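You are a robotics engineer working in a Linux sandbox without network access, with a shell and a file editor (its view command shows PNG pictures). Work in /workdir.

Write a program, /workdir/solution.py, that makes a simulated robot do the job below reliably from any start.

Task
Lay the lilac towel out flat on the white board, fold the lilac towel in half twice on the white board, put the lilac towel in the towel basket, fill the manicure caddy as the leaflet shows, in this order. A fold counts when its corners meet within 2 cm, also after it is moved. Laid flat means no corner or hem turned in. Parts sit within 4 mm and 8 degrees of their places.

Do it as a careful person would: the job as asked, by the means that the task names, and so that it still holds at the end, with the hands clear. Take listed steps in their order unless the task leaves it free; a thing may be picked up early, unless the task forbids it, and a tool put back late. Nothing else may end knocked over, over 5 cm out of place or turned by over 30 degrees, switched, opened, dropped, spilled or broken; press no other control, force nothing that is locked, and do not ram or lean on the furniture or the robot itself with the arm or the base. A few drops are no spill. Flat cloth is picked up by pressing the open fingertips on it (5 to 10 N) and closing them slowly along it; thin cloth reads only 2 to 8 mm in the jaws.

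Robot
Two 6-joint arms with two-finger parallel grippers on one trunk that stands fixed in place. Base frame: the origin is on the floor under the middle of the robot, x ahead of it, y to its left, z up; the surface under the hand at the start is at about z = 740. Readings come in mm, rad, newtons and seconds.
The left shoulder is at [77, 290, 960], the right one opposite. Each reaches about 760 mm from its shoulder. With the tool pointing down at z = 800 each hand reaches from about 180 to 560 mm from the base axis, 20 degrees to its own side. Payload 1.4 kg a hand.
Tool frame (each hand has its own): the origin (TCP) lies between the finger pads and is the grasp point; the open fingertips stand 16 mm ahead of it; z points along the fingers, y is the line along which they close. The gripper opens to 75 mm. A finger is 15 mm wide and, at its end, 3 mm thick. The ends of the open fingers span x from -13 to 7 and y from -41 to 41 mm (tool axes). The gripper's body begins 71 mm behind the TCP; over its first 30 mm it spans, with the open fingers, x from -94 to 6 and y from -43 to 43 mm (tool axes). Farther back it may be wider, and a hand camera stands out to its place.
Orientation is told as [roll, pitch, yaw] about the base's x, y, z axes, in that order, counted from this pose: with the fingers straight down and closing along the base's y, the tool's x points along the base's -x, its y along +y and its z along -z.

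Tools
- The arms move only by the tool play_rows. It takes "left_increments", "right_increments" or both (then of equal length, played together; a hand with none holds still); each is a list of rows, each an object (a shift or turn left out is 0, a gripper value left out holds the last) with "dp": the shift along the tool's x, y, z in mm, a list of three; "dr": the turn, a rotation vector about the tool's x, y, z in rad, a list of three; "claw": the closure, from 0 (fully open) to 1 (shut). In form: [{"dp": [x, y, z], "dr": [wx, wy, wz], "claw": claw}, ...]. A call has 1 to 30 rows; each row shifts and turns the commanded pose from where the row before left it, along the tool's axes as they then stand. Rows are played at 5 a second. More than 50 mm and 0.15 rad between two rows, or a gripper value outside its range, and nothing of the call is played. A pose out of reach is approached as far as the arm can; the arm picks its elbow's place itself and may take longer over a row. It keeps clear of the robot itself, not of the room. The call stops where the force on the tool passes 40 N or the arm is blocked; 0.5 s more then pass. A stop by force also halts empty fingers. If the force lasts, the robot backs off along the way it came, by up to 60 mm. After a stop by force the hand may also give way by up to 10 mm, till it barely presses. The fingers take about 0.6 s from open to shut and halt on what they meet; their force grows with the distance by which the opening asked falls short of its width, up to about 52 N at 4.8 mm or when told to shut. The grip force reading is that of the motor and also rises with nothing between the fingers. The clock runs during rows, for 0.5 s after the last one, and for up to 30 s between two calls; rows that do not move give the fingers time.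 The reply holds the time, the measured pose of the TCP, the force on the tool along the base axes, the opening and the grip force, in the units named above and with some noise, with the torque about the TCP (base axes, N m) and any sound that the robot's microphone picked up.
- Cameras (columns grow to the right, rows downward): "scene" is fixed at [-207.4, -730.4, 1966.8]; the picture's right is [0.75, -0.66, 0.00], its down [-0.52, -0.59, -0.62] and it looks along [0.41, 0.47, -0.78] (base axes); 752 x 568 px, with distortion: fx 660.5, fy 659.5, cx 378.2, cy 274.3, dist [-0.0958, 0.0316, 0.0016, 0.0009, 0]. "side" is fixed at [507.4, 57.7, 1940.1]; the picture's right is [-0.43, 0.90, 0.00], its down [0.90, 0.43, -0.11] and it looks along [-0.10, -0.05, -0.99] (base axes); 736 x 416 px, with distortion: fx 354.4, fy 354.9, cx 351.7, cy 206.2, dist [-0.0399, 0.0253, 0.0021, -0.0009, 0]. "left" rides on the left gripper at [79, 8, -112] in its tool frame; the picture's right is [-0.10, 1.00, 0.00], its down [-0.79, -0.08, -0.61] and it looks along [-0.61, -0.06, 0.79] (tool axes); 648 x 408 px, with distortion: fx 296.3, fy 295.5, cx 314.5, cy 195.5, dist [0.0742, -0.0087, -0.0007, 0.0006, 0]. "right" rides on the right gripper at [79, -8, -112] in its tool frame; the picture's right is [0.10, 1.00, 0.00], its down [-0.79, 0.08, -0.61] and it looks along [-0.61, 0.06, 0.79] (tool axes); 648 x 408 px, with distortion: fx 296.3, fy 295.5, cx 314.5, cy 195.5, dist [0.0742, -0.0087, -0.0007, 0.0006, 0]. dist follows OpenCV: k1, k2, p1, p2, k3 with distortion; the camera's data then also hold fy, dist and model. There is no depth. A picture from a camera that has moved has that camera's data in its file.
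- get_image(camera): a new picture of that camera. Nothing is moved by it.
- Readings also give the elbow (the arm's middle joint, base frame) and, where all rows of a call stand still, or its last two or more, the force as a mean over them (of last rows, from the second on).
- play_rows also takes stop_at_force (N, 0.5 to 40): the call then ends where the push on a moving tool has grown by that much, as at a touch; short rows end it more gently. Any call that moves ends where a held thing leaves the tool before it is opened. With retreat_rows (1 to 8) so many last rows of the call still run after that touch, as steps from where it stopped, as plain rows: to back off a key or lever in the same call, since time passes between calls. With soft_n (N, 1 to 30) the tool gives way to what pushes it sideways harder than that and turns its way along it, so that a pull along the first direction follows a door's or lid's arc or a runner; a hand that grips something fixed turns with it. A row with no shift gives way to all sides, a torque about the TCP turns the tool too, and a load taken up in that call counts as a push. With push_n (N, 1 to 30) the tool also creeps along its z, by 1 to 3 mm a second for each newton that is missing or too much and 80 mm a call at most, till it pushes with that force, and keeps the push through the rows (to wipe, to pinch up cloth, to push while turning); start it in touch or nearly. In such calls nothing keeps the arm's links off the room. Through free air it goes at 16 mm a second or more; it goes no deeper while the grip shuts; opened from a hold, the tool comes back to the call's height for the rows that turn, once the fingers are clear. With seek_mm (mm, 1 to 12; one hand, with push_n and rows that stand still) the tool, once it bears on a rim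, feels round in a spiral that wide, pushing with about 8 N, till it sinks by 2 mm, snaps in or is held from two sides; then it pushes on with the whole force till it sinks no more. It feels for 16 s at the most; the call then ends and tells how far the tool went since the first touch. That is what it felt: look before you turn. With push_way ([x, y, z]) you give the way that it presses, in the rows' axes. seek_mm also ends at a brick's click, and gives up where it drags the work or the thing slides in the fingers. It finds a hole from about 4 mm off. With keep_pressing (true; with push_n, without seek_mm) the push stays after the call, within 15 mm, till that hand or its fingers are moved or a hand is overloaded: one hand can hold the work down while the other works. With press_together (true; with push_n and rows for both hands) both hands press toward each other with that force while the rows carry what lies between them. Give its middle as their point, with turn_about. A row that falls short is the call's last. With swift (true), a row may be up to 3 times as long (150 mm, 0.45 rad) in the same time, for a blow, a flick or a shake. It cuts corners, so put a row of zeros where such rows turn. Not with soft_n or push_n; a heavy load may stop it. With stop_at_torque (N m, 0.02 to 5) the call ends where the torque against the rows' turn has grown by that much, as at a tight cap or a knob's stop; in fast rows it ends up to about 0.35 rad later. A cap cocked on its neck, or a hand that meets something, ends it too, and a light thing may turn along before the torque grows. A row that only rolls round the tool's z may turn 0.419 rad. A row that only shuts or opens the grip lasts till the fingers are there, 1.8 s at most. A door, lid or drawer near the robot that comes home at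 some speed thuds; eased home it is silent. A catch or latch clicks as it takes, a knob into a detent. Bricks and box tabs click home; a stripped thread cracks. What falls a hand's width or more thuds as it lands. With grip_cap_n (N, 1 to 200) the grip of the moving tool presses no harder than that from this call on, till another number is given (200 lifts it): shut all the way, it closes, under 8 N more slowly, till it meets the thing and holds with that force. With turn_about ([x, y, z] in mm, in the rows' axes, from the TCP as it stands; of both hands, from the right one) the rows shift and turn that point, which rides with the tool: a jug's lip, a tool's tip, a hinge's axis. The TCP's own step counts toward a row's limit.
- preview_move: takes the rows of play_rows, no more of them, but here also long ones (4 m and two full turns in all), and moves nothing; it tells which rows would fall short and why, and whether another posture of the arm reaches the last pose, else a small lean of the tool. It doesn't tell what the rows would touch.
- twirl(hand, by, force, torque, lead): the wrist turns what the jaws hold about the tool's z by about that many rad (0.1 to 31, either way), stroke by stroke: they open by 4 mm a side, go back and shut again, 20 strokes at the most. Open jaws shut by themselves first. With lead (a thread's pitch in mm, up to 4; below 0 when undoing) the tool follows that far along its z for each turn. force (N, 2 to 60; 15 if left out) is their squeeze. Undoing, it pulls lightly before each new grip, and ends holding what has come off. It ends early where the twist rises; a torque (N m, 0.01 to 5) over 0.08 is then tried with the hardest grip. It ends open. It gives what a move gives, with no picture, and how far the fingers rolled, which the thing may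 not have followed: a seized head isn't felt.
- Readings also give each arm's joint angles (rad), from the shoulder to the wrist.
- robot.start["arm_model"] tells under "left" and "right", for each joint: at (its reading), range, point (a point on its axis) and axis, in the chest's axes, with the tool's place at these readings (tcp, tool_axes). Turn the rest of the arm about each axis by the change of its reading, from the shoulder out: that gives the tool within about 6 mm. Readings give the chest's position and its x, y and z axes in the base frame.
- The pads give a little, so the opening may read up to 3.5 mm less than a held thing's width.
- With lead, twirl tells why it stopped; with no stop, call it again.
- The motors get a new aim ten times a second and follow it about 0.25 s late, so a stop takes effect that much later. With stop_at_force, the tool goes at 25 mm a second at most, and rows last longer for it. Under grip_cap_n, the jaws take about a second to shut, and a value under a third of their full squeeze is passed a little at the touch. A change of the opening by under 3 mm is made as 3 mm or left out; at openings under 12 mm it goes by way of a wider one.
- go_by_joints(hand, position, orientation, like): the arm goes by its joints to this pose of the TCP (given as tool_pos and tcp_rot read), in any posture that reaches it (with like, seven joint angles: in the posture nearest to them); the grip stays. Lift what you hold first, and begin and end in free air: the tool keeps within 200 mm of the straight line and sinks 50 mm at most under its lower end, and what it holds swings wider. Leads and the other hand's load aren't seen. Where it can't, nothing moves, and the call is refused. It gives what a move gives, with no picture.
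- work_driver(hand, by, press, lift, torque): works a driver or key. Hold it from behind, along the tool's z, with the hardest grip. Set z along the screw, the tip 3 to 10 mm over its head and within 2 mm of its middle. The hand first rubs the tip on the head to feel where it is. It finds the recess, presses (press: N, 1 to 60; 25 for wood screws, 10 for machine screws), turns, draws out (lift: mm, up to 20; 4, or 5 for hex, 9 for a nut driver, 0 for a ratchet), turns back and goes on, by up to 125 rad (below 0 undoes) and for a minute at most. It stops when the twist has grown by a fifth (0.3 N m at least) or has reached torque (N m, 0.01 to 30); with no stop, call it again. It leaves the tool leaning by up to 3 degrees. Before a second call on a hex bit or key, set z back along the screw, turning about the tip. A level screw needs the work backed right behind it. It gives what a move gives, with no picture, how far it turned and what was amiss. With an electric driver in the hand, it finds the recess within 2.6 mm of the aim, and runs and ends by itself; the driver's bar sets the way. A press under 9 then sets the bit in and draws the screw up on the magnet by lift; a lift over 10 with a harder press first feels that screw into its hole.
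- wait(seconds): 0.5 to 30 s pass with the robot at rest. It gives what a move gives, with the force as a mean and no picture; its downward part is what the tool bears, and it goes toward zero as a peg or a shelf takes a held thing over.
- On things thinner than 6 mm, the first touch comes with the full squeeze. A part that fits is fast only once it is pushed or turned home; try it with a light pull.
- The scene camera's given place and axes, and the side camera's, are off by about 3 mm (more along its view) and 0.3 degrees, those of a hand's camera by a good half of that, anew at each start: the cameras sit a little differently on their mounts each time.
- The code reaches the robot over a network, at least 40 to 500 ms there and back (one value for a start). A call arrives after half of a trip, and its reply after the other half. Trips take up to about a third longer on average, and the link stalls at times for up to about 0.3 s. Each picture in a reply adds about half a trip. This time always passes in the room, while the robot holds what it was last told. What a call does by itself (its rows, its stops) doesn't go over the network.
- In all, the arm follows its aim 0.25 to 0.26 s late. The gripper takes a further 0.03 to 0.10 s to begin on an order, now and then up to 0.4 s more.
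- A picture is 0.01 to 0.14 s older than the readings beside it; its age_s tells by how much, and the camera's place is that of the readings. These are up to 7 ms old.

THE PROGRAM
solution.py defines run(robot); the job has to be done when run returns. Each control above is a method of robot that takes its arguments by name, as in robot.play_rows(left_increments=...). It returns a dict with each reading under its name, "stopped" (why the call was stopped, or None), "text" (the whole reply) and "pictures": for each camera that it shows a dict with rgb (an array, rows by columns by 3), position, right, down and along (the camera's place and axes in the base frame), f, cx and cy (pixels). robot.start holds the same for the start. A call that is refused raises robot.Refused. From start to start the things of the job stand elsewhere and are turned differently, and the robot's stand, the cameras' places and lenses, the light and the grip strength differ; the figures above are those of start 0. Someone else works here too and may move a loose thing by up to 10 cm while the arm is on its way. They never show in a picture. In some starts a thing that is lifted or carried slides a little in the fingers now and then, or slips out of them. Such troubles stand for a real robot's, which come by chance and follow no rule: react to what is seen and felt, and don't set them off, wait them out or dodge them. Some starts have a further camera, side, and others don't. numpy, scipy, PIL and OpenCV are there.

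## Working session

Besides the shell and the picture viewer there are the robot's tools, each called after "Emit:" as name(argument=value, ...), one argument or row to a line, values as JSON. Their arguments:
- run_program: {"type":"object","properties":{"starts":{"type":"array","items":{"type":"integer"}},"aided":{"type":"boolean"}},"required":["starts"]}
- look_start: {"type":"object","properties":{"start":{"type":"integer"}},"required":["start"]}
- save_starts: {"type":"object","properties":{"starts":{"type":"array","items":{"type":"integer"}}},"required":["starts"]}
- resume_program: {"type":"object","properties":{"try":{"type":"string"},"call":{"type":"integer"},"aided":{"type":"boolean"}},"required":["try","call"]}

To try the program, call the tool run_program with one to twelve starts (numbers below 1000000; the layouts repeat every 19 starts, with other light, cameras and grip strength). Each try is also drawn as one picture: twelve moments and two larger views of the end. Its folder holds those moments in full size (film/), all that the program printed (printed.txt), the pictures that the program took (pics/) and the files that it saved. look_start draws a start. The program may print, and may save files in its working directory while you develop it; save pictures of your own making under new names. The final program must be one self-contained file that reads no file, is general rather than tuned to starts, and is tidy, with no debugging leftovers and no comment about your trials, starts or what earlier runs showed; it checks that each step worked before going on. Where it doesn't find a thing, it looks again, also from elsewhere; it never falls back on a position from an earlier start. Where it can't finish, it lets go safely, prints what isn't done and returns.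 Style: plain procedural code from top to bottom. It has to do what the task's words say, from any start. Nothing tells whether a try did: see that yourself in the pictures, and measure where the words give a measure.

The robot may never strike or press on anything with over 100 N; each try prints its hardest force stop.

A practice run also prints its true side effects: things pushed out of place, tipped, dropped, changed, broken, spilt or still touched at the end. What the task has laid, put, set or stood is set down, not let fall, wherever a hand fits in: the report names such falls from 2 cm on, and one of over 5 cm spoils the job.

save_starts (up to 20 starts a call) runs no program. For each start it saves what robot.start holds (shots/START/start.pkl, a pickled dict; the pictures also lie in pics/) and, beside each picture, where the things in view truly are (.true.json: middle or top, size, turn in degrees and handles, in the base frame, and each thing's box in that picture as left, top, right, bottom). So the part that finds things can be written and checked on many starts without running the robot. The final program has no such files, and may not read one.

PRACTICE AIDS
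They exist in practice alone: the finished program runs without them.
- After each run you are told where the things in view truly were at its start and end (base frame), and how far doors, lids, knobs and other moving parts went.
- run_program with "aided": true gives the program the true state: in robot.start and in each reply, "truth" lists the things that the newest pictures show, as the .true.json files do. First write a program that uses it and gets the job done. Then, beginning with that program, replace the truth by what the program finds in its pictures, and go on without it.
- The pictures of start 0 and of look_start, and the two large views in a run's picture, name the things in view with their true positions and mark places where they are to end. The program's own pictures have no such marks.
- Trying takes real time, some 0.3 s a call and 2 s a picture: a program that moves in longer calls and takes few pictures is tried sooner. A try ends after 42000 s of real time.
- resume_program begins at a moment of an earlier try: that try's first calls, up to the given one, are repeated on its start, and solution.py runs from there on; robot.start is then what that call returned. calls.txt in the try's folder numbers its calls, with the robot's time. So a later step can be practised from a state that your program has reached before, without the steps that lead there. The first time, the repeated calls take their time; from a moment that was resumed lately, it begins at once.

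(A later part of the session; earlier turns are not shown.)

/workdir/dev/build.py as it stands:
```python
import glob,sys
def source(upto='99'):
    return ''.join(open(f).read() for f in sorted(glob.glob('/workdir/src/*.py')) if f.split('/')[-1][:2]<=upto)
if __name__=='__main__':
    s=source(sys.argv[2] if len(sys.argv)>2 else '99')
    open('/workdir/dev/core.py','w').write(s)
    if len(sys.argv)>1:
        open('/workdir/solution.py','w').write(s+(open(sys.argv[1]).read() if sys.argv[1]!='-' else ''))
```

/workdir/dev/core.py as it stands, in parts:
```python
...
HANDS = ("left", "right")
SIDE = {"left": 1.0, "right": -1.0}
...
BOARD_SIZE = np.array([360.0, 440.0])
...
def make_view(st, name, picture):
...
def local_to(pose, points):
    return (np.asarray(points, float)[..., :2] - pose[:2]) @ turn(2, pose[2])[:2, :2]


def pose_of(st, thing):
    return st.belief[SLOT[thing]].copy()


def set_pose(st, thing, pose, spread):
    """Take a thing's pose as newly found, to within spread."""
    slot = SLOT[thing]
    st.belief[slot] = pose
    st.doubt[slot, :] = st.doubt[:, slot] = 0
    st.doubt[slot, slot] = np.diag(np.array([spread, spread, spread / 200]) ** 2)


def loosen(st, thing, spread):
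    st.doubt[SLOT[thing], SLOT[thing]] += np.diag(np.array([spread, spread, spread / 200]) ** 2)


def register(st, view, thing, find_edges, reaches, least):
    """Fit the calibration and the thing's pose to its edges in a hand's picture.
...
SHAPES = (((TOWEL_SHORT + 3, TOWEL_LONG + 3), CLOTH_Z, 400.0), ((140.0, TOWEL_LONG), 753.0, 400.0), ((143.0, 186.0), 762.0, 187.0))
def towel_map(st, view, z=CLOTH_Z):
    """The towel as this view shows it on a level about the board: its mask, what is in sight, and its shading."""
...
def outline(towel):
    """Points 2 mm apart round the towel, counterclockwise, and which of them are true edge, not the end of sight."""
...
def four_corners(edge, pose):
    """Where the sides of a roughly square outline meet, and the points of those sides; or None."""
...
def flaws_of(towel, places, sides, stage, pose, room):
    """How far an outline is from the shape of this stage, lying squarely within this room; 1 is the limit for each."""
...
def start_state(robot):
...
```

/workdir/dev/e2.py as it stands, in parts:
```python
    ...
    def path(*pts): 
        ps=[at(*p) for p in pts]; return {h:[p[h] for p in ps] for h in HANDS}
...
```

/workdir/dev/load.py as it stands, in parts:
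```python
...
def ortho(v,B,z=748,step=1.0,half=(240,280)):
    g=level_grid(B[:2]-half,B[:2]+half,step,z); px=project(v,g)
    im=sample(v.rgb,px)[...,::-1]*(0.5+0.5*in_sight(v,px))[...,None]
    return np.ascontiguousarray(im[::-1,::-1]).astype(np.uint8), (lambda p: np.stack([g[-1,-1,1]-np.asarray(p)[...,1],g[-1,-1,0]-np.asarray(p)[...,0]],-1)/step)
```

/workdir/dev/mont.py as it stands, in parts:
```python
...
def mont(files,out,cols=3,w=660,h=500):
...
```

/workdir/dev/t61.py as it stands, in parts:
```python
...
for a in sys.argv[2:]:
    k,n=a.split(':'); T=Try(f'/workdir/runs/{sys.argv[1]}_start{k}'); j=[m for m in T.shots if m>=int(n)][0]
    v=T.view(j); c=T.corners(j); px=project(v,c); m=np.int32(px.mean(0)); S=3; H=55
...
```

Emit:
run_program(
  starts=[157,158,159,160,161,162,163,164,165,166,167,168],
)

```text
start 157: the program ran to its end; ended at 1833 s after 747 calls; force stops 0; side effects: none; picture: runs/026_start157/film.png
truly, at the start (base frame, mm): lilac towel middle [538.0, -16.0, 763.0], its own corners [[464.0, 64.0, 748.0], [452.0, -65.0, 748.0], [613.0, -57.0, 748.0], [550.0, 71.0, 748.0]], 31% lying open; white board top [496.0, -16.0, 744.0], turned -89.0 degrees; towel basket top [433.0, -405.0, 745.0], turned -92.0 degrees; manicure caddy middle [569.0, 372.0, 753.0], turned -78.0 degrees; base coat bottle middle [347.0, 372.0, 780.0], turned -98.0 degrees; red lacquer bottle middle [290.0, 369.0, 776.0], turned -26.0 degrees; plum lacquer bottle middle [293.0, 229.0, 776.0], turned -88.0 degrees; top coat bottle middle [335.0, 279.0, 780.0], turned 42.0 degrees; remover bottle middle [414.0, 280.0, 789.0], turned -90.0 degrees; cuticle oil bottle middle [423.0, 416.0, 785.0], turned 45.0 degrees; hand cream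 pot middle [414.0, 355.0, 771.0], turned -90.0 degrees; bottle tray middle [380.0, 355.0, 744.0], turned -90.0 degrees; white board middle [496.0, -16.0, 742.0], turned -89.0 degrees; towel basket middle [433.0, -405.0, 762.0], turned -92.0 degrees
truly, at the end (base frame, mm): lilac towel middle [446.0, -395.0, 759.0], its own corners [[368.0, -456.0, 761.0], [366.0, -457.0, 753.0], [365.0, -450.0, 748.0], [368.0, -458.0, 766.0]], 26% lying open; white board top [500.0, -16.0, 744.0], turned -90.0 degrees; towel basket top [433.0, -405.0, 745.0], turned -92.0 degrees; manicure caddy middle [559.0, 370.0, 753.0], turned -75.0 degrees; base coat bottle middle [347.0, 372.0, 780.0], turned -98.0 degrees; red lacquer bottle middle [290.0, 369.0, 776.0], turned -26.0 degrees; plum lacquer bottle middle [293.0, 229.0, 776.0], turned -88.0 degrees; top coat bottle middle [335.0, 279.0, 780.0], turned 42.0 degrees; remover bottle middle [568.0, 433.0, 793.0], turned -71.0 degrees; cuticle oil bottle middle [585.0, 376.0, 789.0], turned 20.0 degrees; hand cream pot middle [414.0, 355.0, 771.0], turned -90.0 degrees; bottle tray middle [380.0, 355.0, 744.0], turned -90.0 degrees; towel basket middle [433.0, -405.0, 762.0], turned -92.0 degrees; white board middle [500.0, -16.0, 742.0], turned -90.0 degrees
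Stopped: the hand cream is not seen standing anywhere. Not done: fill the manicure caddy.

start 158: the program ran to its end; ended at 625 s after 281 calls; force stops 0; side effects: none; picture: runs/026_start158/film.png
truly, at the start (base frame, mm): lilac towel middle [410.0, -21.0, 763.0], its own corners [[335.0, 58.0, 748.0], [325.0, -70.0, 748.0], [486.0, -61.0, 748.0], [422.0, 66.0, 748.0]], 31% lying open; white board top [368.0, -22.0, 744.0], turned -89.0 degrees; towel basket top [343.0, -398.0, 745.0], turned -89.0 degrees; manicure caddy middle [499.0, 412.0, 753.0], turned -91.0 degrees; base coat bottle middle [243.0, 326.0, 780.0], turned -90.0 degrees; red lacquer bottle middle [243.0, 440.0, 780.0], turned -90.0 degrees; plum lacquer bottle middle [243.0, 269.0, 780.0], turned -90.0 degrees; top coat bottle middle [243.0, 383.0, 780.0], turned -90.0 degrees; remover bottle middle [314.0, 280.0, 789.0], turned -90.0 degrees; cuticle oil bottle middle [314.0, 430.0, 785.0], turned -90.0 degrees; hand cream pot middle [314.0, 355.0, 771.0], turned -90.0 degrees; white board middle [368.0, -22.0, 742.0], turned -89.0 degrees; bottle tray middle [280.0, 355.0, 744.0], turned -90.0 degrees; manicure leaflet middle [690.0, 248.0, 873.0], turned -88.0 degrees; towel basket middle [343.0, -398.0, 762.0], turned -89.0 degrees
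truly, at the end (base frame, mm): lilac towel middle [321.0, -403.0, 758.0], its own corners [[406.0, -350.0, 775.0], [409.0, -347.0, 770.0], [413.0, -362.0, 760.0], [403.0, -352.0, 784.0]], 25% lying open; white board top [368.0, -22.0, 744.0], turned -89.0 degrees; towel basket top [343.0, -398.0, 745.0], turned -89.0 degrees; manicure caddy middle [492.0, 411.0, 753.0], turned -89.0 degrees; base coat bottle middle [465.0, 480.0, 784.0], turned -166.0 degrees; red lacquer bottle middle [465.0, 433.0, 784.0], turned -69.0 degrees; plum lacquer bottle middle [468.0, 388.0, 784.0], turned -130.0 degrees; top coat bottle middle [468.0, 343.0, 784.0], turned -171.0 degrees; remover bottle middle [517.0, 471.0, 793.0], turned -42.0 degrees; cuticle oil bottle middle [518.0, 413.0, 789.0], turned -126.0 degrees; hand cream pot middle [520.0, 353.0, 775.0], turned -152.0 degrees; bottle tray middle [280.0, 355.0, 744.0], turned -90.0 degrees; towel basket middle [343.0, -398.0, 762.0], turned -89.0 degrees; white board middle [368.0, -22.0, 742.0], turned -89.0 degrees; manicure leaflet middle [690.0, 248.0, 873.0], turned -88.0 degrees
The towel lies folded in its basket and the caddy is filled.

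start 159: the program ran to its end; ended at 1775 s after 674 calls; force stops 0; side effects: none; picture: runs/026_start159/film.png
truly, at the start (base frame, mm): lilac towel middle [507.0, 34.0, 763.0], its own corners [[433.0, 114.0, 748.0], [421.0, -14.0, 748.0], [582.0, -8.0, 748.0], [520.0, 121.0, 748.0]], 31% lying open; white board top [465.0, 34.0, 744.0], turned -90.0 degrees; towel basket top [429.0, -352.0, 745.0], turned -96.0 degrees; manicure caddy middle [569.0, 476.0, 753.0], turned -65.0 degrees; base coat bottle middle [305.0, 278.0, 776.0], turned -97.0 degrees; red lacquer bottle middle [289.0, 498.0, 776.0], turned 81.0 degrees; plum lacquer bottle middle [343.0, 319.0, 780.0], turned -90.0 degrees; top coat bottle middle [343.0, 433.0, 780.0], turned -90.0 degrees; remover bottle middle [414.0, 330.0, 789.0], turned -90.0 degrees; cuticle oil bottle middle [414.0, 480.0, 785.0], turned -90.0 degrees; hand cream pot middle [427.0, 419.0, 771.0], turned -23.0 degrees; bottle tray middle [381.0, 405.0, 744.0], turned -90.0 degrees; white board middle [465.0, 34.0, 742.0], turned -90.0 degrees; towel basket middle [429.0, -352.0, 762.0], turned -96.0 degrees
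truly, at the end (base frame, mm): lilac towel middle [440.0, -342.0, 758.0], its own corners [[339.0, -378.0, 759.0], [353.0, -382.0, 754.0], [353.0, -382.0, 748.0], [340.0, -382.0, 770.0]], 25% lying open; white board top [465.0, 34.0, 744.0], turned -90.0 degrees; towel basket top [429.0, -352.0, 745.0], turned -96.0 degrees; manicure caddy middle [557.0, 466.0, 753.0], turned -64.0 degrees; base coat bottle middle [503.0, 515.0, 784.0], turned -94.0 degrees; red lacquer bottle middle [523.0, 475.0, 784.0], turned 40.0 degrees; plum lacquer bottle middle [543.0, 434.0, 784.0], turned -100.0 degrees; top coat bottle middle [564.0, 392.0, 784.0], turned -105.0 degrees; remover bottle middle [555.0, 531.0, 793.0], turned -61.0 degrees; cuticle oil bottle middle [580.0, 478.0, 789.0], turned -117.0 degrees; hand cream pot middle [609.0, 423.0, 775.0], turned 35.0 degrees; towel basket middle [429.0, -352.0, 762.0], turned -96.0 degrees; bottle tray middle [381.0, 405.0, 744.0], turned -90.0 degrees; white board middle [465.0, 34.0, 742.0], turned -90.0 degrees
The towel lies folded in its basket and the caddy is filled.

start 160: the program ran to its end; ended at 900 s after 373 calls; force stops 0; side effects: none; picture: runs/026_start160/film.png
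truly, at the start (base frame, mm): lilac towel middle [522.0, 90.0, 763.0], its own corners [[449.0, 170.0, 748.0], [436.0, 42.0, 748.0], [597.0, 48.0, 748.0], [536.0, 176.0, 748.0]], 31% lying open; white board top [480.0, 90.0, 744.0], turned -90.0 degrees; towel basket top [437.0, -302.0, 745.0], turned -92.0 degrees; manicure caddy middle [592.0, 502.0, 753.0], turned -106.0 degrees; base coat bottle middle [290.0, 343.0, 776.0], turned 102.0 degrees; red lacquer bottle middle [354.0, 532.0, 780.0], turned -163.0 degrees; plum lacquer bottle middle [332.0, 370.0, 780.0], turned -93.0 degrees; top coat bottle middle [343.0, 483.0, 780.0], turned -90.0 degrees; remover bottle middle [414.0, 380.0, 789.0], turned -90.0 degrees; cuticle oil bottle middle [414.0, 530.0, 785.0], turned -90.0 degrees; hand cream pot middle [414.0, 455.0, 771.0], turned -90.0 degrees; bottle tray middle [380.0, 455.0, 744.0], turned -90.0 degrees; white board middle [480.0, 90.0, 742.0], turned -90.0 degrees; towel basket middle [437.0, -302.0, 762.0], turned -92.0 degrees
truly, at the end (base frame, mm): lilac towel middle [449.0, -304.0, 757.0], its own corners [[366.0, -367.0, 759.0], [366.0, -364.0, 754.0], [365.0, -366.0, 748.0], [368.0, -364.0, 768.0]], 26% lying open; white board top [480.0, 90.0, 744.0], turned -90.0 degrees; towel basket top [437.0, -302.0, 745.0], turned -92.0 degrees; manicure caddy middle [572.0, 492.0, 753.0], turned -104.0 degrees; base coat bottle middle [564.0, 566.0, 784.0], turned 23.0 degrees; red lacquer bottle middle [552.0, 521.0, 784.0], turned -165.0 degrees; plum lacquer bottle middle [542.0, 476.0, 784.0], turned -53.0 degrees; top coat bottle middle [530.0, 431.0, 784.0], turned -154.0 degrees; remover bottle middle [614.0, 545.0, 793.0], turned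 -107.0 degrees; cuticle oil bottle middle [599.0, 486.0, 789.0], turned -90.0 degrees; hand cream pot middle [584.0, 427.0, 775.0], turned -69.0 degrees; towel basket middle [437.0, -302.0, 762.0], turned -92.0 degrees; bottle tray middle [380.0, 455.0, 744.0], turned -90.0 degrees; white board middle [480.0, 90.0, 742.0], turned -90.0 degrees
The towel lies folded in its basket and the caddy is filled.

start 161: the program ran to its end; ended at 787 s after 307 calls; force stops 0; side effects: none; picture: runs/026_start161/film.png
truly, at the start (base frame, mm): lilac towel middle [411.0, 32.0, 763.0], its own corners [[336.0, 110.0, 748.0], [326.0, -18.0, 748.0], [487.0, -8.0, 748.0], [422.0, 119.0, 748.0]], 31% lying open; white board top [369.0, 31.0, 744.0], turned -88.0 degrees; towel basket top [331.0, -347.0, 745.0], turned -86.0 degrees; manicure caddy middle [484.0, 443.0, 753.0], turned -84.0 degrees; base coat bottle middle [191.0, 385.0, 776.0], turned -140.0 degrees; red lacquer bottle middle [269.0, 534.0, 776.0], turned 61.0 degrees; plum lacquer bottle middle [243.0, 319.0, 780.0], turned -90.0 degrees; top coat bottle middle [261.0, 465.0, 780.0], turned -42.0 degrees; remover bottle middle [314.0, 330.0, 789.0], turned -90.0 degrees; cuticle oil bottle middle [314.0, 480.0, 785.0], turned -90.0 degrees; hand cream pot middle [314.0, 405.0, 771.0], turned -90.0 degrees; white board middle [369.0, 31.0, 742.0], turned -88.0 degrees; bottle tray middle [280.0, 405.0, 744.0], turned -90.0 degrees; towel basket middle [331.0, -347.0, 762.0], turned -86.0 degrees; manicure leaflet middle [715.0, 289.0, 873.0], turned -93.0 degrees
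truly, at the end (base frame, mm): lilac towel middle [310.0, -344.0, 757.0], its own corners [[388.0, -285.0, 767.0], [394.0, -286.0, 748.0], [390.0, -279.0, 750.0], [408.0, -292.0, 765.0]], 27% lying open; white board top [369.0, 31.0, 744.0], turned -88.0 degrees; towel basket top [332.0, -347.0, 745.0], turned -86.0 degrees; manicure caddy middle [478.0, 443.0, 753.0], turned -82.0 degrees; base coat bottle middle [459.0, 494.0, 780.0], turned 15.0 degrees; red lacquer bottle middle [449.0, 463.0, 784.0], turned 97.0 degrees; plum lacquer bottle middle [456.0, 418.0, 784.0], turned -125.0 degrees; top coat bottle middle [461.0, 372.0, 784.0], turned -100.0 degrees; remover bottle middle [497.0, 506.0, 793.0], turned -38.0 degrees; cuticle oil bottle middle [504.0, 447.0, 789.0], turned -128.0 degrees; hand cream pot middle [511.0, 388.0, 775.0], turned -159.0 degrees; towel basket middle [332.0, -347.0, 762.0], turned -86.0 degrees; bottle tray middle [280.0, 404.0, 744.0], turned -90.0 degrees; white board middle [369.0, 31.0, 742.0], turned -88.0 degrees; manicure leaflet middle [715.0, 289.0, 873.0], turned -93.0 degrees
Stopped: the base coat is not seen standing anywhere. Not done: fill the manicure caddy.

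start 162: the program ran to its end; ended at 584 s after 260 calls; force stops 0; side effects: none; picture: runs/026_start162/film.png
truly, at the start (base frame, mm): lilac towel middle [418.0, -63.0, 763.0], its own corners [[352.0, 23.0, 748.0], [328.0, -103.0, 748.0], [489.0, -111.0, 748.0], [439.0, 23.0, 748.0]], 32% lying open; white board top [376.0, -59.0, 744.0], turned -95.0 degrees; towel basket top [350.0, -435.0, 745.0], turned -90.0 degrees; manicure caddy middle [506.0, 326.0, 753.0], turned -100.0 degrees; base coat bottle middle [191.0, 377.0, 776.0], turned -135.0 degrees; red lacquer bottle middle [226.0, 290.0, 780.0], turned 101.0 degrees; plum lacquer bottle middle [243.0, 219.0, 780.0], turned -90.0 degrees; top coat bottle middle [250.0, 369.0, 780.0], turned -110.0 degrees; remover bottle middle [314.0, 230.0, 789.0], turned -90.0 degrees; cuticle oil bottle middle [305.0, 397.0, 785.0], turned -64.0 degrees; hand cream pot middle [314.0, 305.0, 771.0], turned -90.0 degrees; white board middle [376.0, -59.0, 742.0], turned -95.0 degrees; bottle tray middle [280.0, 305.0, 744.0], turned -90.0 degrees; towel basket middle [350.0, -435.0, 762.0], turned -90.0 degrees
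truly, at the end (base frame, mm): lilac towel middle [362.0, -415.0, 760.0], its own corners [[275.0, -481.0, 763.0], [294.0, -477.0, 750.0], [280.0, -463.0, 756.0], [285.0, -488.0, 767.0]], 26% lying open; white board top [376.0, -59.0, 744.0], turned -95.0 degrees; towel basket top [350.0, -435.0, 745.0], turned -90.0 degrees; manicure caddy middle [501.0, 327.0, 753.0], turned -99.0 degrees; base coat bottle middle [487.0, 400.0, 784.0], turned -4.0 degrees; red lacquer bottle middle [479.0, 355.0, 784.0], turned 129.0 degrees; plum lacquer bottle middle [472.0, 309.0, 784.0], turned -60.0 degrees; top coat bottle middle [465.0, 264.0, 784.0], turned 168.0 degrees; remover bottle middle [537.0, 382.0, 793.0], turned -54.0 degrees; cuticle oil bottle middle [527.0, 325.0, 789.0], turned -106.0 degrees; hand cream pot middle [518.0, 265.0, 775.0], turned -153.0 degrees; bottle tray middle [280.0, 305.0, 744.0], turned -90.0 degrees; towel basket middle [350.0, -435.0, 762.0], turned -90.0 degrees; white board middle [376.0, -59.0, 742.0], turned -95.0 degrees
The towel lies folded in its basket and the caddy is filled.

start 163: the program ran to its end; ended at 749 s after 332 calls; force stops 0; side effects: none; picture: runs/026_start163/film.png
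truly, at the start (base frame, mm): lilac towel middle [533.0, 35.0, 763.0], its own corners [[460.0, 115.0, 748.0], [447.0, -13.0, 748.0], [608.0, -7.0, 748.0], [546.0, 122.0, 748.0]], 31% lying open; white board top [491.0, 35.0, 744.0], turned -90.0 degrees; towel basket top [435.0, -350.0, 745.0], turned -93.0 degrees; manicure caddy middle [551.0, 393.0, 753.0], turned -89.0 degrees; base coat bottle middle [323.0, 380.0, 780.0], turned 106.0 degrees; red lacquer bottle middle [343.0, 491.0, 780.0], turned -90.0 degrees; plum lacquer bottle middle [343.0, 320.0, 780.0], turned -90.0 degrees; top coat bottle middle [343.0, 434.0, 780.0], turned -90.0 degrees; remover bottle middle [414.0, 330.0, 789.0], turned -90.0 degrees; cuticle oil bottle middle [401.0, 459.0, 785.0], turned 100.0 degrees; hand cream pot middle [414.0, 405.0, 771.0], turned -90.0 degrees; bottle tray middle [380.0, 405.0, 744.0], turned -90.0 degrees; white board middle [491.0, 35.0, 742.0], turned -90.0 degrees; towel basket middle [435.0, -350.0, 762.0], turned -93.0 degrees
truly, at the end (base frame, mm): lilac towel middle [457.0, -352.0, 759.0], its own corners [[361.0, -392.0, 762.0], [361.0, -392.0, 753.0], [366.0, -387.0, 748.0], [364.0, -396.0, 766.0]], 25% lying open; white board top [491.0, 35.0, 744.0], turned -90.0 degrees; towel basket top [435.0, -350.0, 745.0], turned -93.0 degrees; manicure caddy middle [540.0, 390.0, 753.0], turned -88.0 degrees; base coat bottle middle [511.0, 458.0, 784.0], turned 76.0 degrees; red lacquer bottle middle [513.0, 411.0, 784.0], turned -41.0 degrees; plum lacquer bottle middle [514.0, 367.0, 784.0], turned -114.0 degrees; top coat bottle middle [516.0, 321.0, 784.0], turned -129.0 degrees; remover bottle middle [565.0, 450.0, 793.0], turned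 -40.0 degrees; cuticle oil bottle middle [566.0, 392.0, 789.0], turned 44.0 degrees; hand cream pot middle [569.0, 330.0, 775.0], turned -45.0 degrees; towel basket middle [435.0, -350.0, 762.0], turned -93.0 degrees; bottle tray middle [380.0, 405.0, 744.0], turned -90.0 degrees; white board middle [491.0, 35.0, 742.0], turned -90.0 degrees
The towel lies folded in its basket and the caddy is filled.

start 164: the program ran to its end; ended at 603 s after 268 calls; force stops 0; side effects: none; picture: runs/026_start164/film.png
truly, at the start (base frame, mm): lilac towel middle [513.0, -53.0, 763.0], its own corners [[437.0, 25.0, 748.0], [428.0, -103.0, 748.0], [589.0, -93.0, 748.0], [524.0, 34.0, 748.0]], 32% lying open; white board top [471.0, -54.0, 744.0], turned -88.0 degrees; towel basket top [442.0, -452.0, 745.0], turned -92.0 degrees; manicure caddy middle [579.0, 328.0, 753.0], turned 10.0 degrees; base coat bottle middle [291.0, 299.0, 776.0], turned 155.0 degrees; red lacquer bottle middle [362.0, 358.0, 780.0], turned -14.0 degrees; plum lacquer bottle middle [407.0, 375.0, 780.0], turned 11.0 degrees; top coat bottle middle [290.0, 412.0, 776.0], turned -108.0 degrees; remover bottle middle [414.0, 230.0, 789.0], turned -90.0 degrees; cuticle oil bottle middle [289.0, 238.0, 781.0], turned 99.0 degrees; hand cream pot middle [414.0, 305.0, 771.0], turned -90.0 degrees; white board middle [471.0, -54.0, 742.0], turned -88.0 degrees; bottle tray middle [381.0, 305.0, 744.0], turned -90.0 degrees; towel basket middle [442.0, -452.0, 762.0], turned -92.0 degrees
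truly, at the end (base frame, mm): lilac towel middle [456.0, -441.0, 761.0], its own corners [[363.0, -494.0, 764.0], [366.0, -484.0, 760.0], [364.0, -472.0, 748.0], [376.0, -507.0, 765.0]], 25% lying open; white board top [471.0, -54.0, 744.0], turned -88.0 degrees; towel basket top [442.0, -452.0, 745.0], turned -92.0 degrees; manicure caddy middle [574.0, 327.0, 753.0], turned 10.0 degrees; base coat bottle middle [510.0, 290.0, 784.0], turned 103.0 degrees; red lacquer bottle middle [556.0, 297.0, 784.0], turned 15.0 degrees; plum lacquer bottle middle [601.0, 307.0, 784.0], turned -7.0 degrees; top coat bottle middle [648.0, 314.0, 784.0], turned 141.0 degrees; remover bottle middle [512.0, 343.0, 793.0], turned -57.0 degrees; cuticle oil bottle middle [570.0, 354.0, 789.0], turned 125.0 degrees; hand cream pot middle [630.0, 362.0, 775.0], turned 0.0 degrees; bottle tray middle [385.0, 304.0, 744.0], turned -92.0 degrees; towel basket middle [442.0, -452.0, 762.0], turned -92.0 degrees; white board middle [471.0, -54.0, 742.0], turned -88.0 degrees
The towel lies folded in its basket and the caddy is filled.

start 165: the program ran to its end; ended at 1524 s after 637 calls; force stops 0; side effects: none; picture: runs/026_start165/film.png
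truly, at the start (base frame, mm): lilac towel middle [430.0, -9.0, 763.0], its own corners [[355.0, 69.0, 748.0], [345.0, -59.0, 748.0], [506.0, -49.0, 748.0], [441.0, 78.0, 748.0]], 31% lying open; white board top [388.0, -10.0, 744.0], turned -88.0 degrees; towel basket top [323.0, -389.0, 745.0], turned -91.0 degrees; manicure caddy middle [498.0, 423.0, 753.0], turned 83.0 degrees; base coat bottle middle [191.0, 249.0, 776.0], turned 126.0 degrees; red lacquer bottle middle [243.0, 440.0, 780.0], turned -90.0 degrees; plum lacquer bottle middle [243.0, 269.0, 780.0], turned -90.0 degrees; top coat bottle middle [243.0, 383.0, 780.0], turned -90.0 degrees; remover bottle middle [314.0, 280.0, 789.0], turned -90.0 degrees; cuticle oil bottle middle [314.0, 430.0, 785.0], turned -90.0 degrees; hand cream pot middle [314.0, 355.0, 771.0], turned -90.0 degrees; white board middle [388.0, -10.0, 742.0], turned -88.0 degrees; bottle tray middle [280.0, 355.0, 744.0], turned -90.0 degrees; towel basket middle [323.0, -389.0, 762.0], turned -91.0 degrees; manicure leaflet middle [709.0, 305.0, 873.0], turned -94.0 degrees
truly, at the end (base frame, mm): lilac towel middle [313.0, -394.0, 759.0], its own corners [[401.0, -336.0, 776.0], [389.0, -335.0, 769.0], [390.0, -346.0, 764.0], [391.0, -341.0, 787.0]], 25% lying open; white board top [388.0, -10.0, 744.0], turned -88.0 degrees; towel basket top [323.0, -389.0, 745.0], turned -91.0 degrees; manicure caddy middle [492.0, 421.0, 753.0], turned 83.0 degrees; base coat bottle middle [510.0, 350.0, 784.0], turned 15.0 degrees; red lacquer bottle middle [514.0, 395.0, 784.0], turned -92.0 degrees; plum lacquer bottle middle [520.0, 440.0, 784.0], turned 9.0 degrees; top coat bottle middle [526.0, 486.0, 784.0], turned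 -115.0 degrees; remover bottle middle [458.0, 364.0, 793.0], turned -52.0 degrees; cuticle oil bottle middle [467.0, 424.0, 789.0], turned -101.0 degrees; hand cream pot middle [473.0, 484.0, 775.0], turned -55.0 degrees; towel basket middle [323.0, -389.0, 762.0], turned -91.0 degrees; bottle tray middle [280.0, 355.0, 744.0], turned -90.0 degrees; white board middle [388.0, -10.0, 742.0], turned -88.0 degrees; manicure leaflet middle [709.0, 305.0, 873.0], turned -94.0 degrees
The towel lies folded in its basket and the caddy is filled.

start 166: the program ran to its end; ended at 1335 s after 488 calls; force stops 0; side effects: none; picture: runs/026_start166/film.png
truly, at the start (base frame, mm): lilac towel middle [518.0, -62.0, 763.0], its own corners [[449.0, 23.0, 748.0], [428.0, -104.0, 748.0], [590.0, -109.0, 748.0], [536.0, 24.0, 748.0]], 32% lying open; white board top [475.0, -59.0, 744.0], turned -93.0 degrees; towel basket top [450.0, -435.0, 745.0], turned -90.0 degrees; manicure caddy middle [555.0, 358.0, 753.0], turned 83.0 degrees; base coat bottle middle [359.0, 400.0, 780.0], turned -40.0 degrees; red lacquer bottle middle [291.0, 231.0, 776.0], turned -41.0 degrees; plum lacquer bottle middle [343.0, 219.0, 780.0], turned -90.0 degrees; top coat bottle middle [449.0, 432.0, 776.0], turned 43.0 degrees; remover bottle middle [342.0, 301.0, 789.0], turned -53.0 degrees; cuticle oil bottle middle [414.0, 380.0, 785.0], turned -90.0 degrees; hand cream pot middle [414.0, 305.0, 771.0], turned -90.0 degrees; bottle tray middle [380.0, 305.0, 744.0], turned -90.0 degrees; white board middle [475.0, -59.0, 742.0], turned -93.0 degrees
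truly, at the end (base frame, mm): lilac towel middle [461.0, -429.0, 757.0], its own corners [[366.0, -474.0, 758.0], [369.0, -481.0, 754.0], [371.0, -473.0, 748.0], [383.0, -481.0, 773.0]], 27% lying open; white board top [483.0, -61.0, 744.0], turned -95.0 degrees; towel basket top [450.0, -435.0, 745.0], turned -90.0 degrees; manicure caddy middle [547.0, 358.0, 753.0], turned 81.0 degrees; base coat bottle middle [562.0, 286.0, 784.0], turned -44.0 degrees; red lacquer bottle middle [569.0, 331.0, 784.0], turned 43.0 degrees; plum lacquer bottle middle [576.0, 376.0, 784.0], turned -37.0 degrees; top coat bottle middle [583.0, 422.0, 784.0], turned 61.0 degrees; remover bottle middle [513.0, 302.0, 793.0], turned -53.0 degrees; cuticle oil bottle middle [521.0, 363.0, 789.0], turned -95.0 degrees; hand cream pot middle [530.0, 421.0, 775.0], turned -48.0 degrees; bottle tray middle [380.0, 305.0, 744.0], turned -90.0 degrees; towel basket middle [450.0, -435.0, 762.0], turned -90.0 degrees; white board middle [483.0, -61.0, 742.0], turned -95.0 degrees
The towel lies folded in its basket and the caddy is filled.

start 167: the program ran to its end; ended at 629 s after 240 calls; force stops 0; side effects: none; picture: runs/026_start167/film.png
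truly, at the start (base frame, mm): lilac towel middle [569.0, 2.0, 763.0], its own corners [[496.0, 82.0, 748.0], [483.0, -46.0, 748.0], [644.0, -41.0, 748.0], [583.0, 88.0, 748.0]], 31% lying open; white board top [527.0, 2.0, 744.0], turned -90.0 degrees; towel basket top [499.0, -406.0, 745.0], turned -89.0 degrees; manicure caddy middle [628.0, 373.0, 753.0], turned -80.0 degrees; base coat bottle middle [393.0, 326.0, 780.0], turned -90.0 degrees; red lacquer bottle middle [393.0, 440.0, 780.0], turned -90.0 degrees; plum lacquer bottle middle [393.0, 269.0, 780.0], turned -90.0 degrees; top coat bottle middle [388.0, 396.0, 780.0], turned -118.0 degrees; remover bottle middle [464.0, 280.0, 789.0], turned -90.0 degrees; cuticle oil bottle middle [482.0, 447.0, 785.0], turned 5.0 degrees; hand cream pot middle [464.0, 355.0, 771.0], turned -90.0 degrees; bottle tray middle [430.0, 355.0, 744.0], turned -90.0 degrees; white board middle [527.0, 2.0, 742.0], turned -90.0 degrees
truly, at the end (base frame, mm): lilac towel middle [528.0, -401.0, 759.0], its own corners [[444.0, -458.0, 768.0], [441.0, -452.0, 748.0], [442.0, -450.0, 754.0], [440.0, -456.0, 763.0]], 25% lying open; white board top [527.0, 2.0, 744.0], turned -90.0 degrees; towel basket top [499.0, -406.0, 745.0], turned -89.0 degrees; manicure caddy middle [616.0, 370.0, 753.0], turned -79.0 degrees; base coat bottle middle [577.0, 433.0, 784.0], turned -92.0 degrees; red lacquer bottle middle [585.0, 388.0, 784.0], turned -154.0 degrees; plum lacquer bottle middle [595.0, 343.0, 784.0], turned -103.0 degrees; top coat bottle middle [604.0, 298.0, 784.0], turned -140.0 degrees; remover bottle middle [631.0, 432.0, 793.0], turned -36.0 degrees; cuticle oil bottle middle [642.0, 374.0, 789.0], turned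 0.0 degrees; hand cream pot middle [654.0, 315.0, 775.0], turned -40.0 degrees; bottle tray middle [430.0, 355.0, 744.0], turned -90.0 degrees; towel basket middle [499.0, -406.0, 762.0], turned -89.0 degrees
The towel lies folded in its basket and the caddy is filled.

start 168: the program ran to its end; ended at 1040 s after 445 calls; force stops 0; side effects: none; picture: runs/026_start168/film.png
truly, at the start (base frame, mm): lilac towel middle [562.0, -61.0, 763.0], its own corners [[484.0, 15.0, 748.0], [479.0, -114.0, 748.0], [639.0, -98.0, 748.0], [570.0, 27.0, 748.0]], 32% lying open; white board top [520.0, -63.0, 744.0], turned -86.0 degrees; towel basket top [482.0, -449.0, 745.0], turned -92.0 degrees; manicure caddy middle [615.0, 298.0, 753.0], turned -85.0 degrees; base coat bottle middle [340.0, 232.0, 776.0], turned 171.0 degrees; red lacquer bottle middle [393.0, 390.0, 780.0], turned -90.0 degrees; plum lacquer bottle middle [357.0, 432.0, 776.0], turned -179.0 degrees; top coat bottle middle [392.0, 300.0, 780.0], turned 45.0 degrees; remover bottle middle [464.0, 230.0, 789.0], turned -90.0 degrees; cuticle oil bottle middle [464.0, 380.0, 785.0], turned -90.0 degrees; hand cream pot middle [464.0, 305.0, 771.0], turned -90.0 degrees; white board middle [520.0, -63.0, 742.0], turned -86.0 degrees; bottle tray middle [430.0, 305.0, 744.0], turned -90.0 degrees; towel basket middle [482.0, -449.0, 762.0], turned -92.0 degrees
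truly, at the end (base frame, mm): lilac towel middle [504.0, -439.0, 759.0], its own corners [[413.0, -495.0, 758.0], [418.0, -489.0, 753.0], [415.0, -483.0, 748.0], [420.0, -497.0, 766.0]], 25% lying open; white board top [520.0, -63.0, 744.0], turned -86.0 degrees; towel basket top [482.0, -449.0, 745.0], turned -92.0 degrees; manicure caddy middle [599.0, 296.0, 753.0], turned -86.0 degrees; base coat bottle middle [568.0, 364.0, 784.0], turned -174.0 degrees; red lacquer bottle middle [572.0, 318.0, 784.0], turned -126.0 degrees; plum lacquer bottle middle [574.0, 272.0, 784.0], turned 139.0 degrees; top coat bottle middle [578.0, 226.0, 784.0], turned 37.0 degrees; remover bottle middle [622.0, 356.0, 793.0], turned -53.0 degrees; cuticle oil bottle middle [625.0, 296.0, 789.0], turned -92.0 degrees; hand cream pot middle [630.0, 237.0, 775.0], turned -30.0 degrees; bottle tray middle [430.0, 305.0, 744.0], turned -90.0 degrees; towel basket middle [482.0, -449.0, 762.0], turned -92.0 degrees; white board middle [520.0, -63.0, 742.0], turned -86.0 degrees
The towel lies folded in its basket and the caddy is filled.
```

```bash
cd /workdir; ls runs/026_start157 runs/026_start157/film | head -30; ls runs/026_start157/pics | wc -l; head -c 1500 runs/026_start157/calls.txt; ls runs/026_start157/pics | head -20; cat runs/026_start157/pics/001*.json | head -c 1500
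```

```text
runs/026_start157:
calls.txt
film
film.png
pics
printed.txt
solution.py

runs/026_start157/film:
00_0s.png
01_48s.png
02_102s.png
03_175s.png
04_288s.png
05_448s.png
06_620s.png
07_812s.png
08_1007s.png
09_1245s.png
10_1538s.png
11_1833s.png
274
1 2.6 s play_rows
2 2.7 s get_image
3 5.9 s play_rows
4 6.0 s get_image
5 9.1 s play_rows
6 12.3 s play_rows
7 12.5 s get_image
8 15.6 s play_rows
9 18.6 s play_rows
10 18.7 s get_image
11 22.7 s play_rows
12 22.8 s get_image
13 24.9 s play_rows
14 26.2 s play_rows
15 27.6 s play_rows
16 28.9 s play_rows
17 31.1 s play_rows
18 34.0 s play_rows
19 35.4 s play_rows
20 38.1 s play_rows
21 41.5 s play_rows
22 44.8 s play_rows
23 44.9 s get_image
24 47.8 s play_rows
25 50.8 s play_rows
26 51.0 s get_image
27 55.2 s play_rows
28 55.4 s get_image
29 57.5 s play_rows
30 58.8 s play_rows
31 60.0 s play_rows
32 62.2 s play_rows
33 64.7 s play_rows
34 69.0 s play_rows
35 75.6 s play_rows
36 80.5 s play_rows
37 84.0 s play_rows
38 84.1 s get_image
39 86.3 s play_rows
40 87.8 s play_rows
41 90.6 s play_rows
42 94.5 s play_rows
43 95.9 s play_rows
44 96.0 s get_image
45 99.2 s play_rows
46 102.4 s play_rows
47 102.5 s get_image
48 106.2 s play_rows
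49 106.4 s get_image
50 108.5 s play_rows
51 110.0 s play_rows
52 111.2 s play_rows
53 113.5 s play_rows
54 115.9 s play_rows
55 120.6 s play_rows
56 127.5 s play_rows
57 132.3 s play_rows
58 135.9 s play_rows
59 136.1 s get_image
60 139.6 s play_rows
61 139.8 s get_image
62 141.9 s play_rows
63 143.2 s play_rows
64 145.0 s play_rows
65 146.4 s play_rows
66 148.6 s play_rows
67 151.1 s play_rows
68 157.8 s play_rows
69 161.4 s play_rows
70 162.8 s play_rows
71 164.3 s play_rows
72 166.0 s play_rows
73 168.6 s play_rows
74 175.3 s play_rows
75 17000_left.json
000_left.png
000_right.json
000_right.png
000_scene.json
000_scene.png
000_side.json
000_side.png
002_scene.json
002_scene.png
004_left.json
004_left.png
008_right.json
008_right.png
012_left.json
012_left.png
015_left.json
015_left.png
029_right.json
029_right.pngcat: 'runs/026_start157/pics/001*.json': No such file or directory
```

View /workdir/runs/026_start157/film.png

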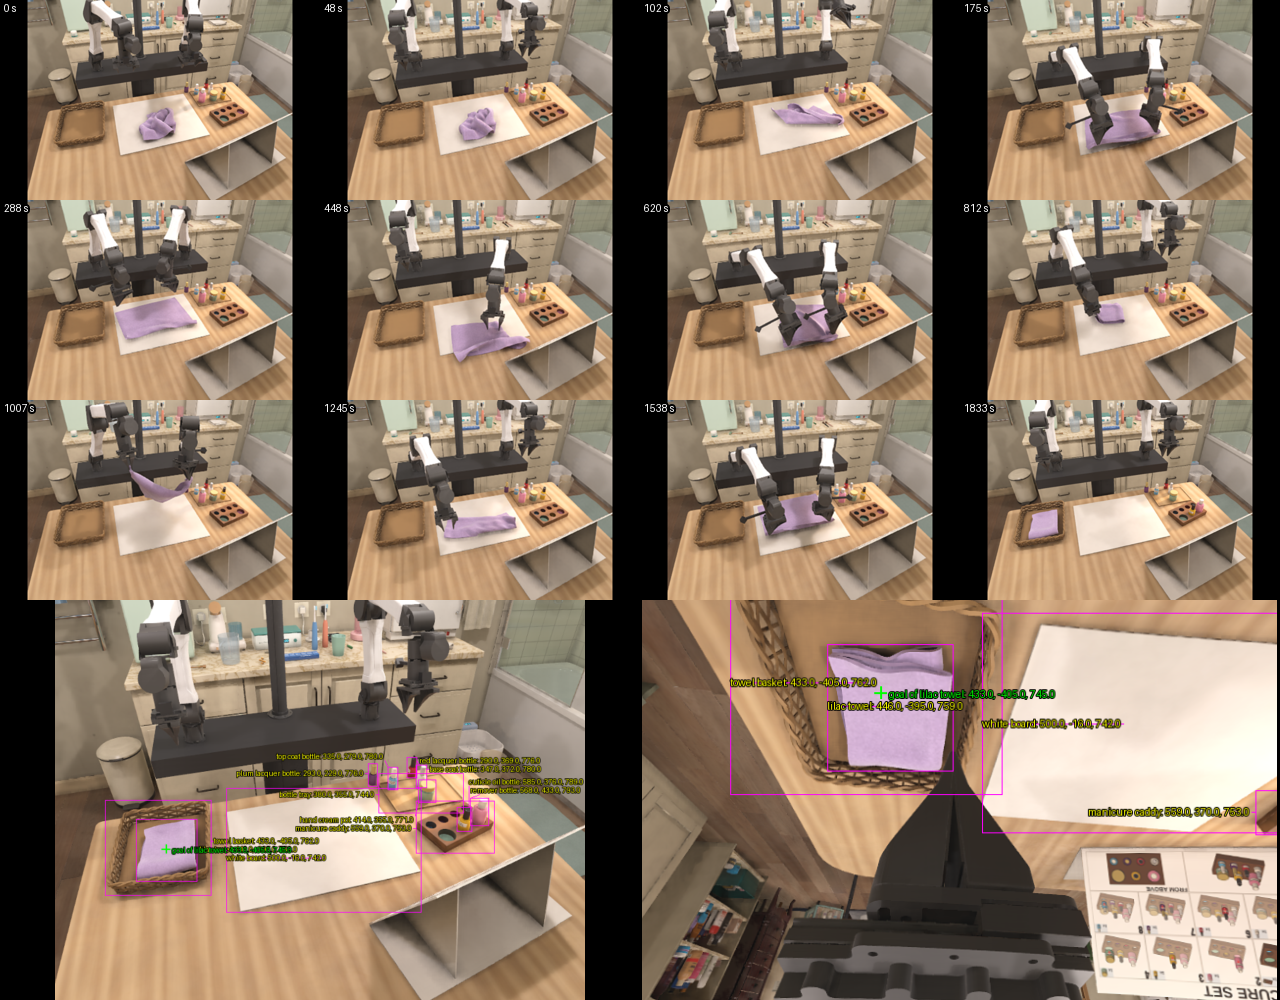

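```bash
cd /workdir; cat runs/026_start157/pics/012_left.json | tr -d ' \n' | head -c 900; echo; cat dev/mont.py; for k in 157 159 165 166 168 160; do ls runs/026_start$k/pics/*.png | wc -l; done; ls runs/026_start157/pics/*.png | sort -V | tail -4; tail -2 runs/026_start157/calls.txt
```

```text
{"position":[180.0,320.1,1199.5],"right":[0.619,0.5857,0.5232],"down":[0.0351,-0.6861,0.7266],"along":[0.7846,-0.4314,-0.4453],"f":296.3,"cx":314.5,"cy":195.5,"fy":295.5,"dist":[0.0742,-0.0087,-0.0007,0.0006,0],"model":"radial","age_s":0.026}
import cv2, numpy as np, sys
def mont(files,out,cols=3,w=660,h=500):
    ims=[]
    for f in files:
        im=cv2.imread(f) if isinstance(f,str) else f
        s=min(w/im.shape[1],h/im.shape[0])
        im=cv2.resize(im,None,fx=s,fy=s,interpolation=cv2.INTER_AREA if s<1 else cv2.INTER_CUBIC)
        c=np.zeros((h,w,3),np.uint8); c[:im.shape[0],:im.shape[1]]=im
        if isinstance(f,str): cv2.putText(c,f[-30:],(4,14),0,0.45,(0,255,255),1)
        ims.append(c)
    while len(ims)%cols: ims.append(np.zeros((h,w,3),np.uint8))
    cv2.imwrite(out,np.vstack([np.hstack(ims[i:i+cols]) for i in range(0,len(ims),cols)]))
if __name__=='__main__':
    mont(sys.argv[5:],sys.argv[1],int(sys.argv[2]),int(sys.argv[3]),int(sys.argv[4]))
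137
132
122
97
93
71
runs/026_start157/pics/788_left.png
runs/026_start157/pics/797_left.png
runs/026_start157/pics/804_left.png
runs/026_start157/pics/806_left.png
746 1830.2 s play_rows
747 1832.8 s play_rows
```

Emit:
save_starts(
  starts=[157,158,159,160,161,162,163,164,165,166,167,168],
)

```text
shots/157: start.pkl, pics/000_scene.true.json, pics/000_right.true.json, pics/000_left.true.json, pics/000_side.true.json
shots/158: start.pkl, pics/000_scene.true.json, pics/000_right.true.json, pics/000_left.true.json, pics/000_side.true.json
shots/159: start.pkl, pics/000_scene.true.json, pics/000_right.true.json, pics/000_left.true.json, pics/000_side.true.json
shots/160: start.pkl, pics/000_scene.true.json, pics/000_right.true.json, pics/000_left.true.json, pics/000_side.true.json
shots/161: start.pkl, pics/000_scene.true.json, pics/000_right.true.json, pics/000_left.true.json, pics/000_side.true.json
shots/162: start.pkl, pics/000_scene.true.json, pics/000_right.true.json, pics/000_left.true.json, pics/000_side.true.json
shots/163: start.pkl, pics/000_scene.true.json, pics/000_right.true.json, pics/000_left.true.json, pics/000_side.true.json
shots/164: start.pkl, pics/000_scene.true.json, pics/000_right.true.json, pics/000_left.true.json, pics/000_side.true.json
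shots/165: start.pkl, pics/000_scene.true.json, pics/000_right.true.json, pics/000_left.true.json, pics/000_side.true.json
shots/166: start.pkl, pics/000_scene.true.json, pics/000_right.true.json, pics/000_left.true.json, pics/000_side.true.json
shots/167: start.pkl, pics/000_scene.true.json, pics/000_right.true.json, pics/000_left.true.json, pics/000_side.true.json
shots/168: start.pkl, pics/000_scene.true.json, pics/000_right.true.json, pics/000_left.true.json, pics/000_side.true.json
```

```bash
cd /workdir/dev; python3 build.py; cat > blind.py <<'E'
# views of an unlogged try, rebuilt from its pictures
from load import *
class Blind:
    def __init__(s,d):
        s.d=d; s.k=k=int(d.split('_start')[-1]); s.start=pickle.load(open(f'/workdir/shots/{k}/start.pkl','rb')); s.st=st=start_state(SimpleNamespace(start=s.start))
        files=sorted(glob.glob(d+'/pics/*.png'),key=lambda f:int(os.path.basename(f).split('_')[0])); s.files=[f for f in files if not os.path.basename(f).startswith('000')]
        s.times=[float(l.split()[1]) for l in open(d+'/calls.txt') if 'get_image' in l]
        b=[t for c in ('scene','left','right') for t in json.load(open(f'/workdir/shots/{k}/pics/000_{c}.true.json'))['things'] if t['name']=='white board' and 'centre' in t][0]
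        set_pose(st,'board',[*b['centre'][:2],np.radians(b['yaw']+90)],5.0)
        st.reply=dict(s.start)
        for h in HANDS:
            st.reply[h+'_tool_pos']=[290,330*SIDE[h],990]; st.reply[h+'_tcp_rot']=[0,-0.25,0]; st.reply[h+'_grip_width']=0.0
    def views(s):
        st=s.st
        for f,t in zip(s.files,s.times):
            c=f[:-4].split('_')[-1]
            if c not in HANDS: continue
            p=json.load(open(f[:-4]+'.json')); p['rgb']=cv2.imread(f)[:,:,::-1].copy()
            v=make_view(st,c,p); loosen(st,'board',0.5); r=register(st,v,'board',board_edges,(28,12,5,3),40)
            v=r or v; v.t=t; v.file=f; v.ok=r is not None
            yield v
E
cat > t75.py <<'E'
from blind import *
import core
for k in sys.argv[2:]:
    B=Blind(f'/workdir/runs/{sys.argv[1]}_start{k}'); st=B.st; ims=[]
    for v in B.views():
        if v.tool[2]<930: continue
        tw=towel_map(st,v)
        if tw.area<12000: continue
        e,real=outline(tw)
        if real.mean()<0.8: continue
        b=pose_of(st,'board'); m=tw.grid[tw.mask].mean(0); txt=''
        stage=int(np.argmin([abs(np.log(tw.area/np.prod(s[0]))) for s in SHAPES]))
        inb=local_to(b,m)[1]<-280
        pose=np.r_[m,b[2]+np.pi/2] if inb else b
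        t2=towel_map(st,v,SHAPES[stage][1]); e2=outline(t2)[0]; f=four_corners(e2,pose) if len(e2)>=80 else None
        if f is not None:
            fl=flaws_of(t2,*f,stage,pose,BOARD_SIZE+16); bad={a:x for a,x in fl.items() if x>=1}
            txt='%d '%stage+(' '.join('%s%.2f'%(a[:2],x) for a,x in bad.items()) if len(bad)<4 else 'x') + ('OK' if not bad else '')+(' L%.0f'%(fl['long']*187) if stage==2 else '')
        im=ortho(v,np.r_[m if inb else b[:2],0],748,2.6,(210,260))[0]
        cv2.putText(im,'%.0f %s'%(v.t,v.name[0]),(2,13),0,0.45,(0,0,220),1); cv2.putText(im,txt,(2,156),0,0.42,(200,0,0),1); ims.append(im)
    mont(ims,f'/workdir/v/b{k}.png',8,200,162)
E
time python3 t75.py 026 157 159 165 166 168 160
```

```text
real	0m31.169s
user	0m28.371s
sys	0m1.762s
```

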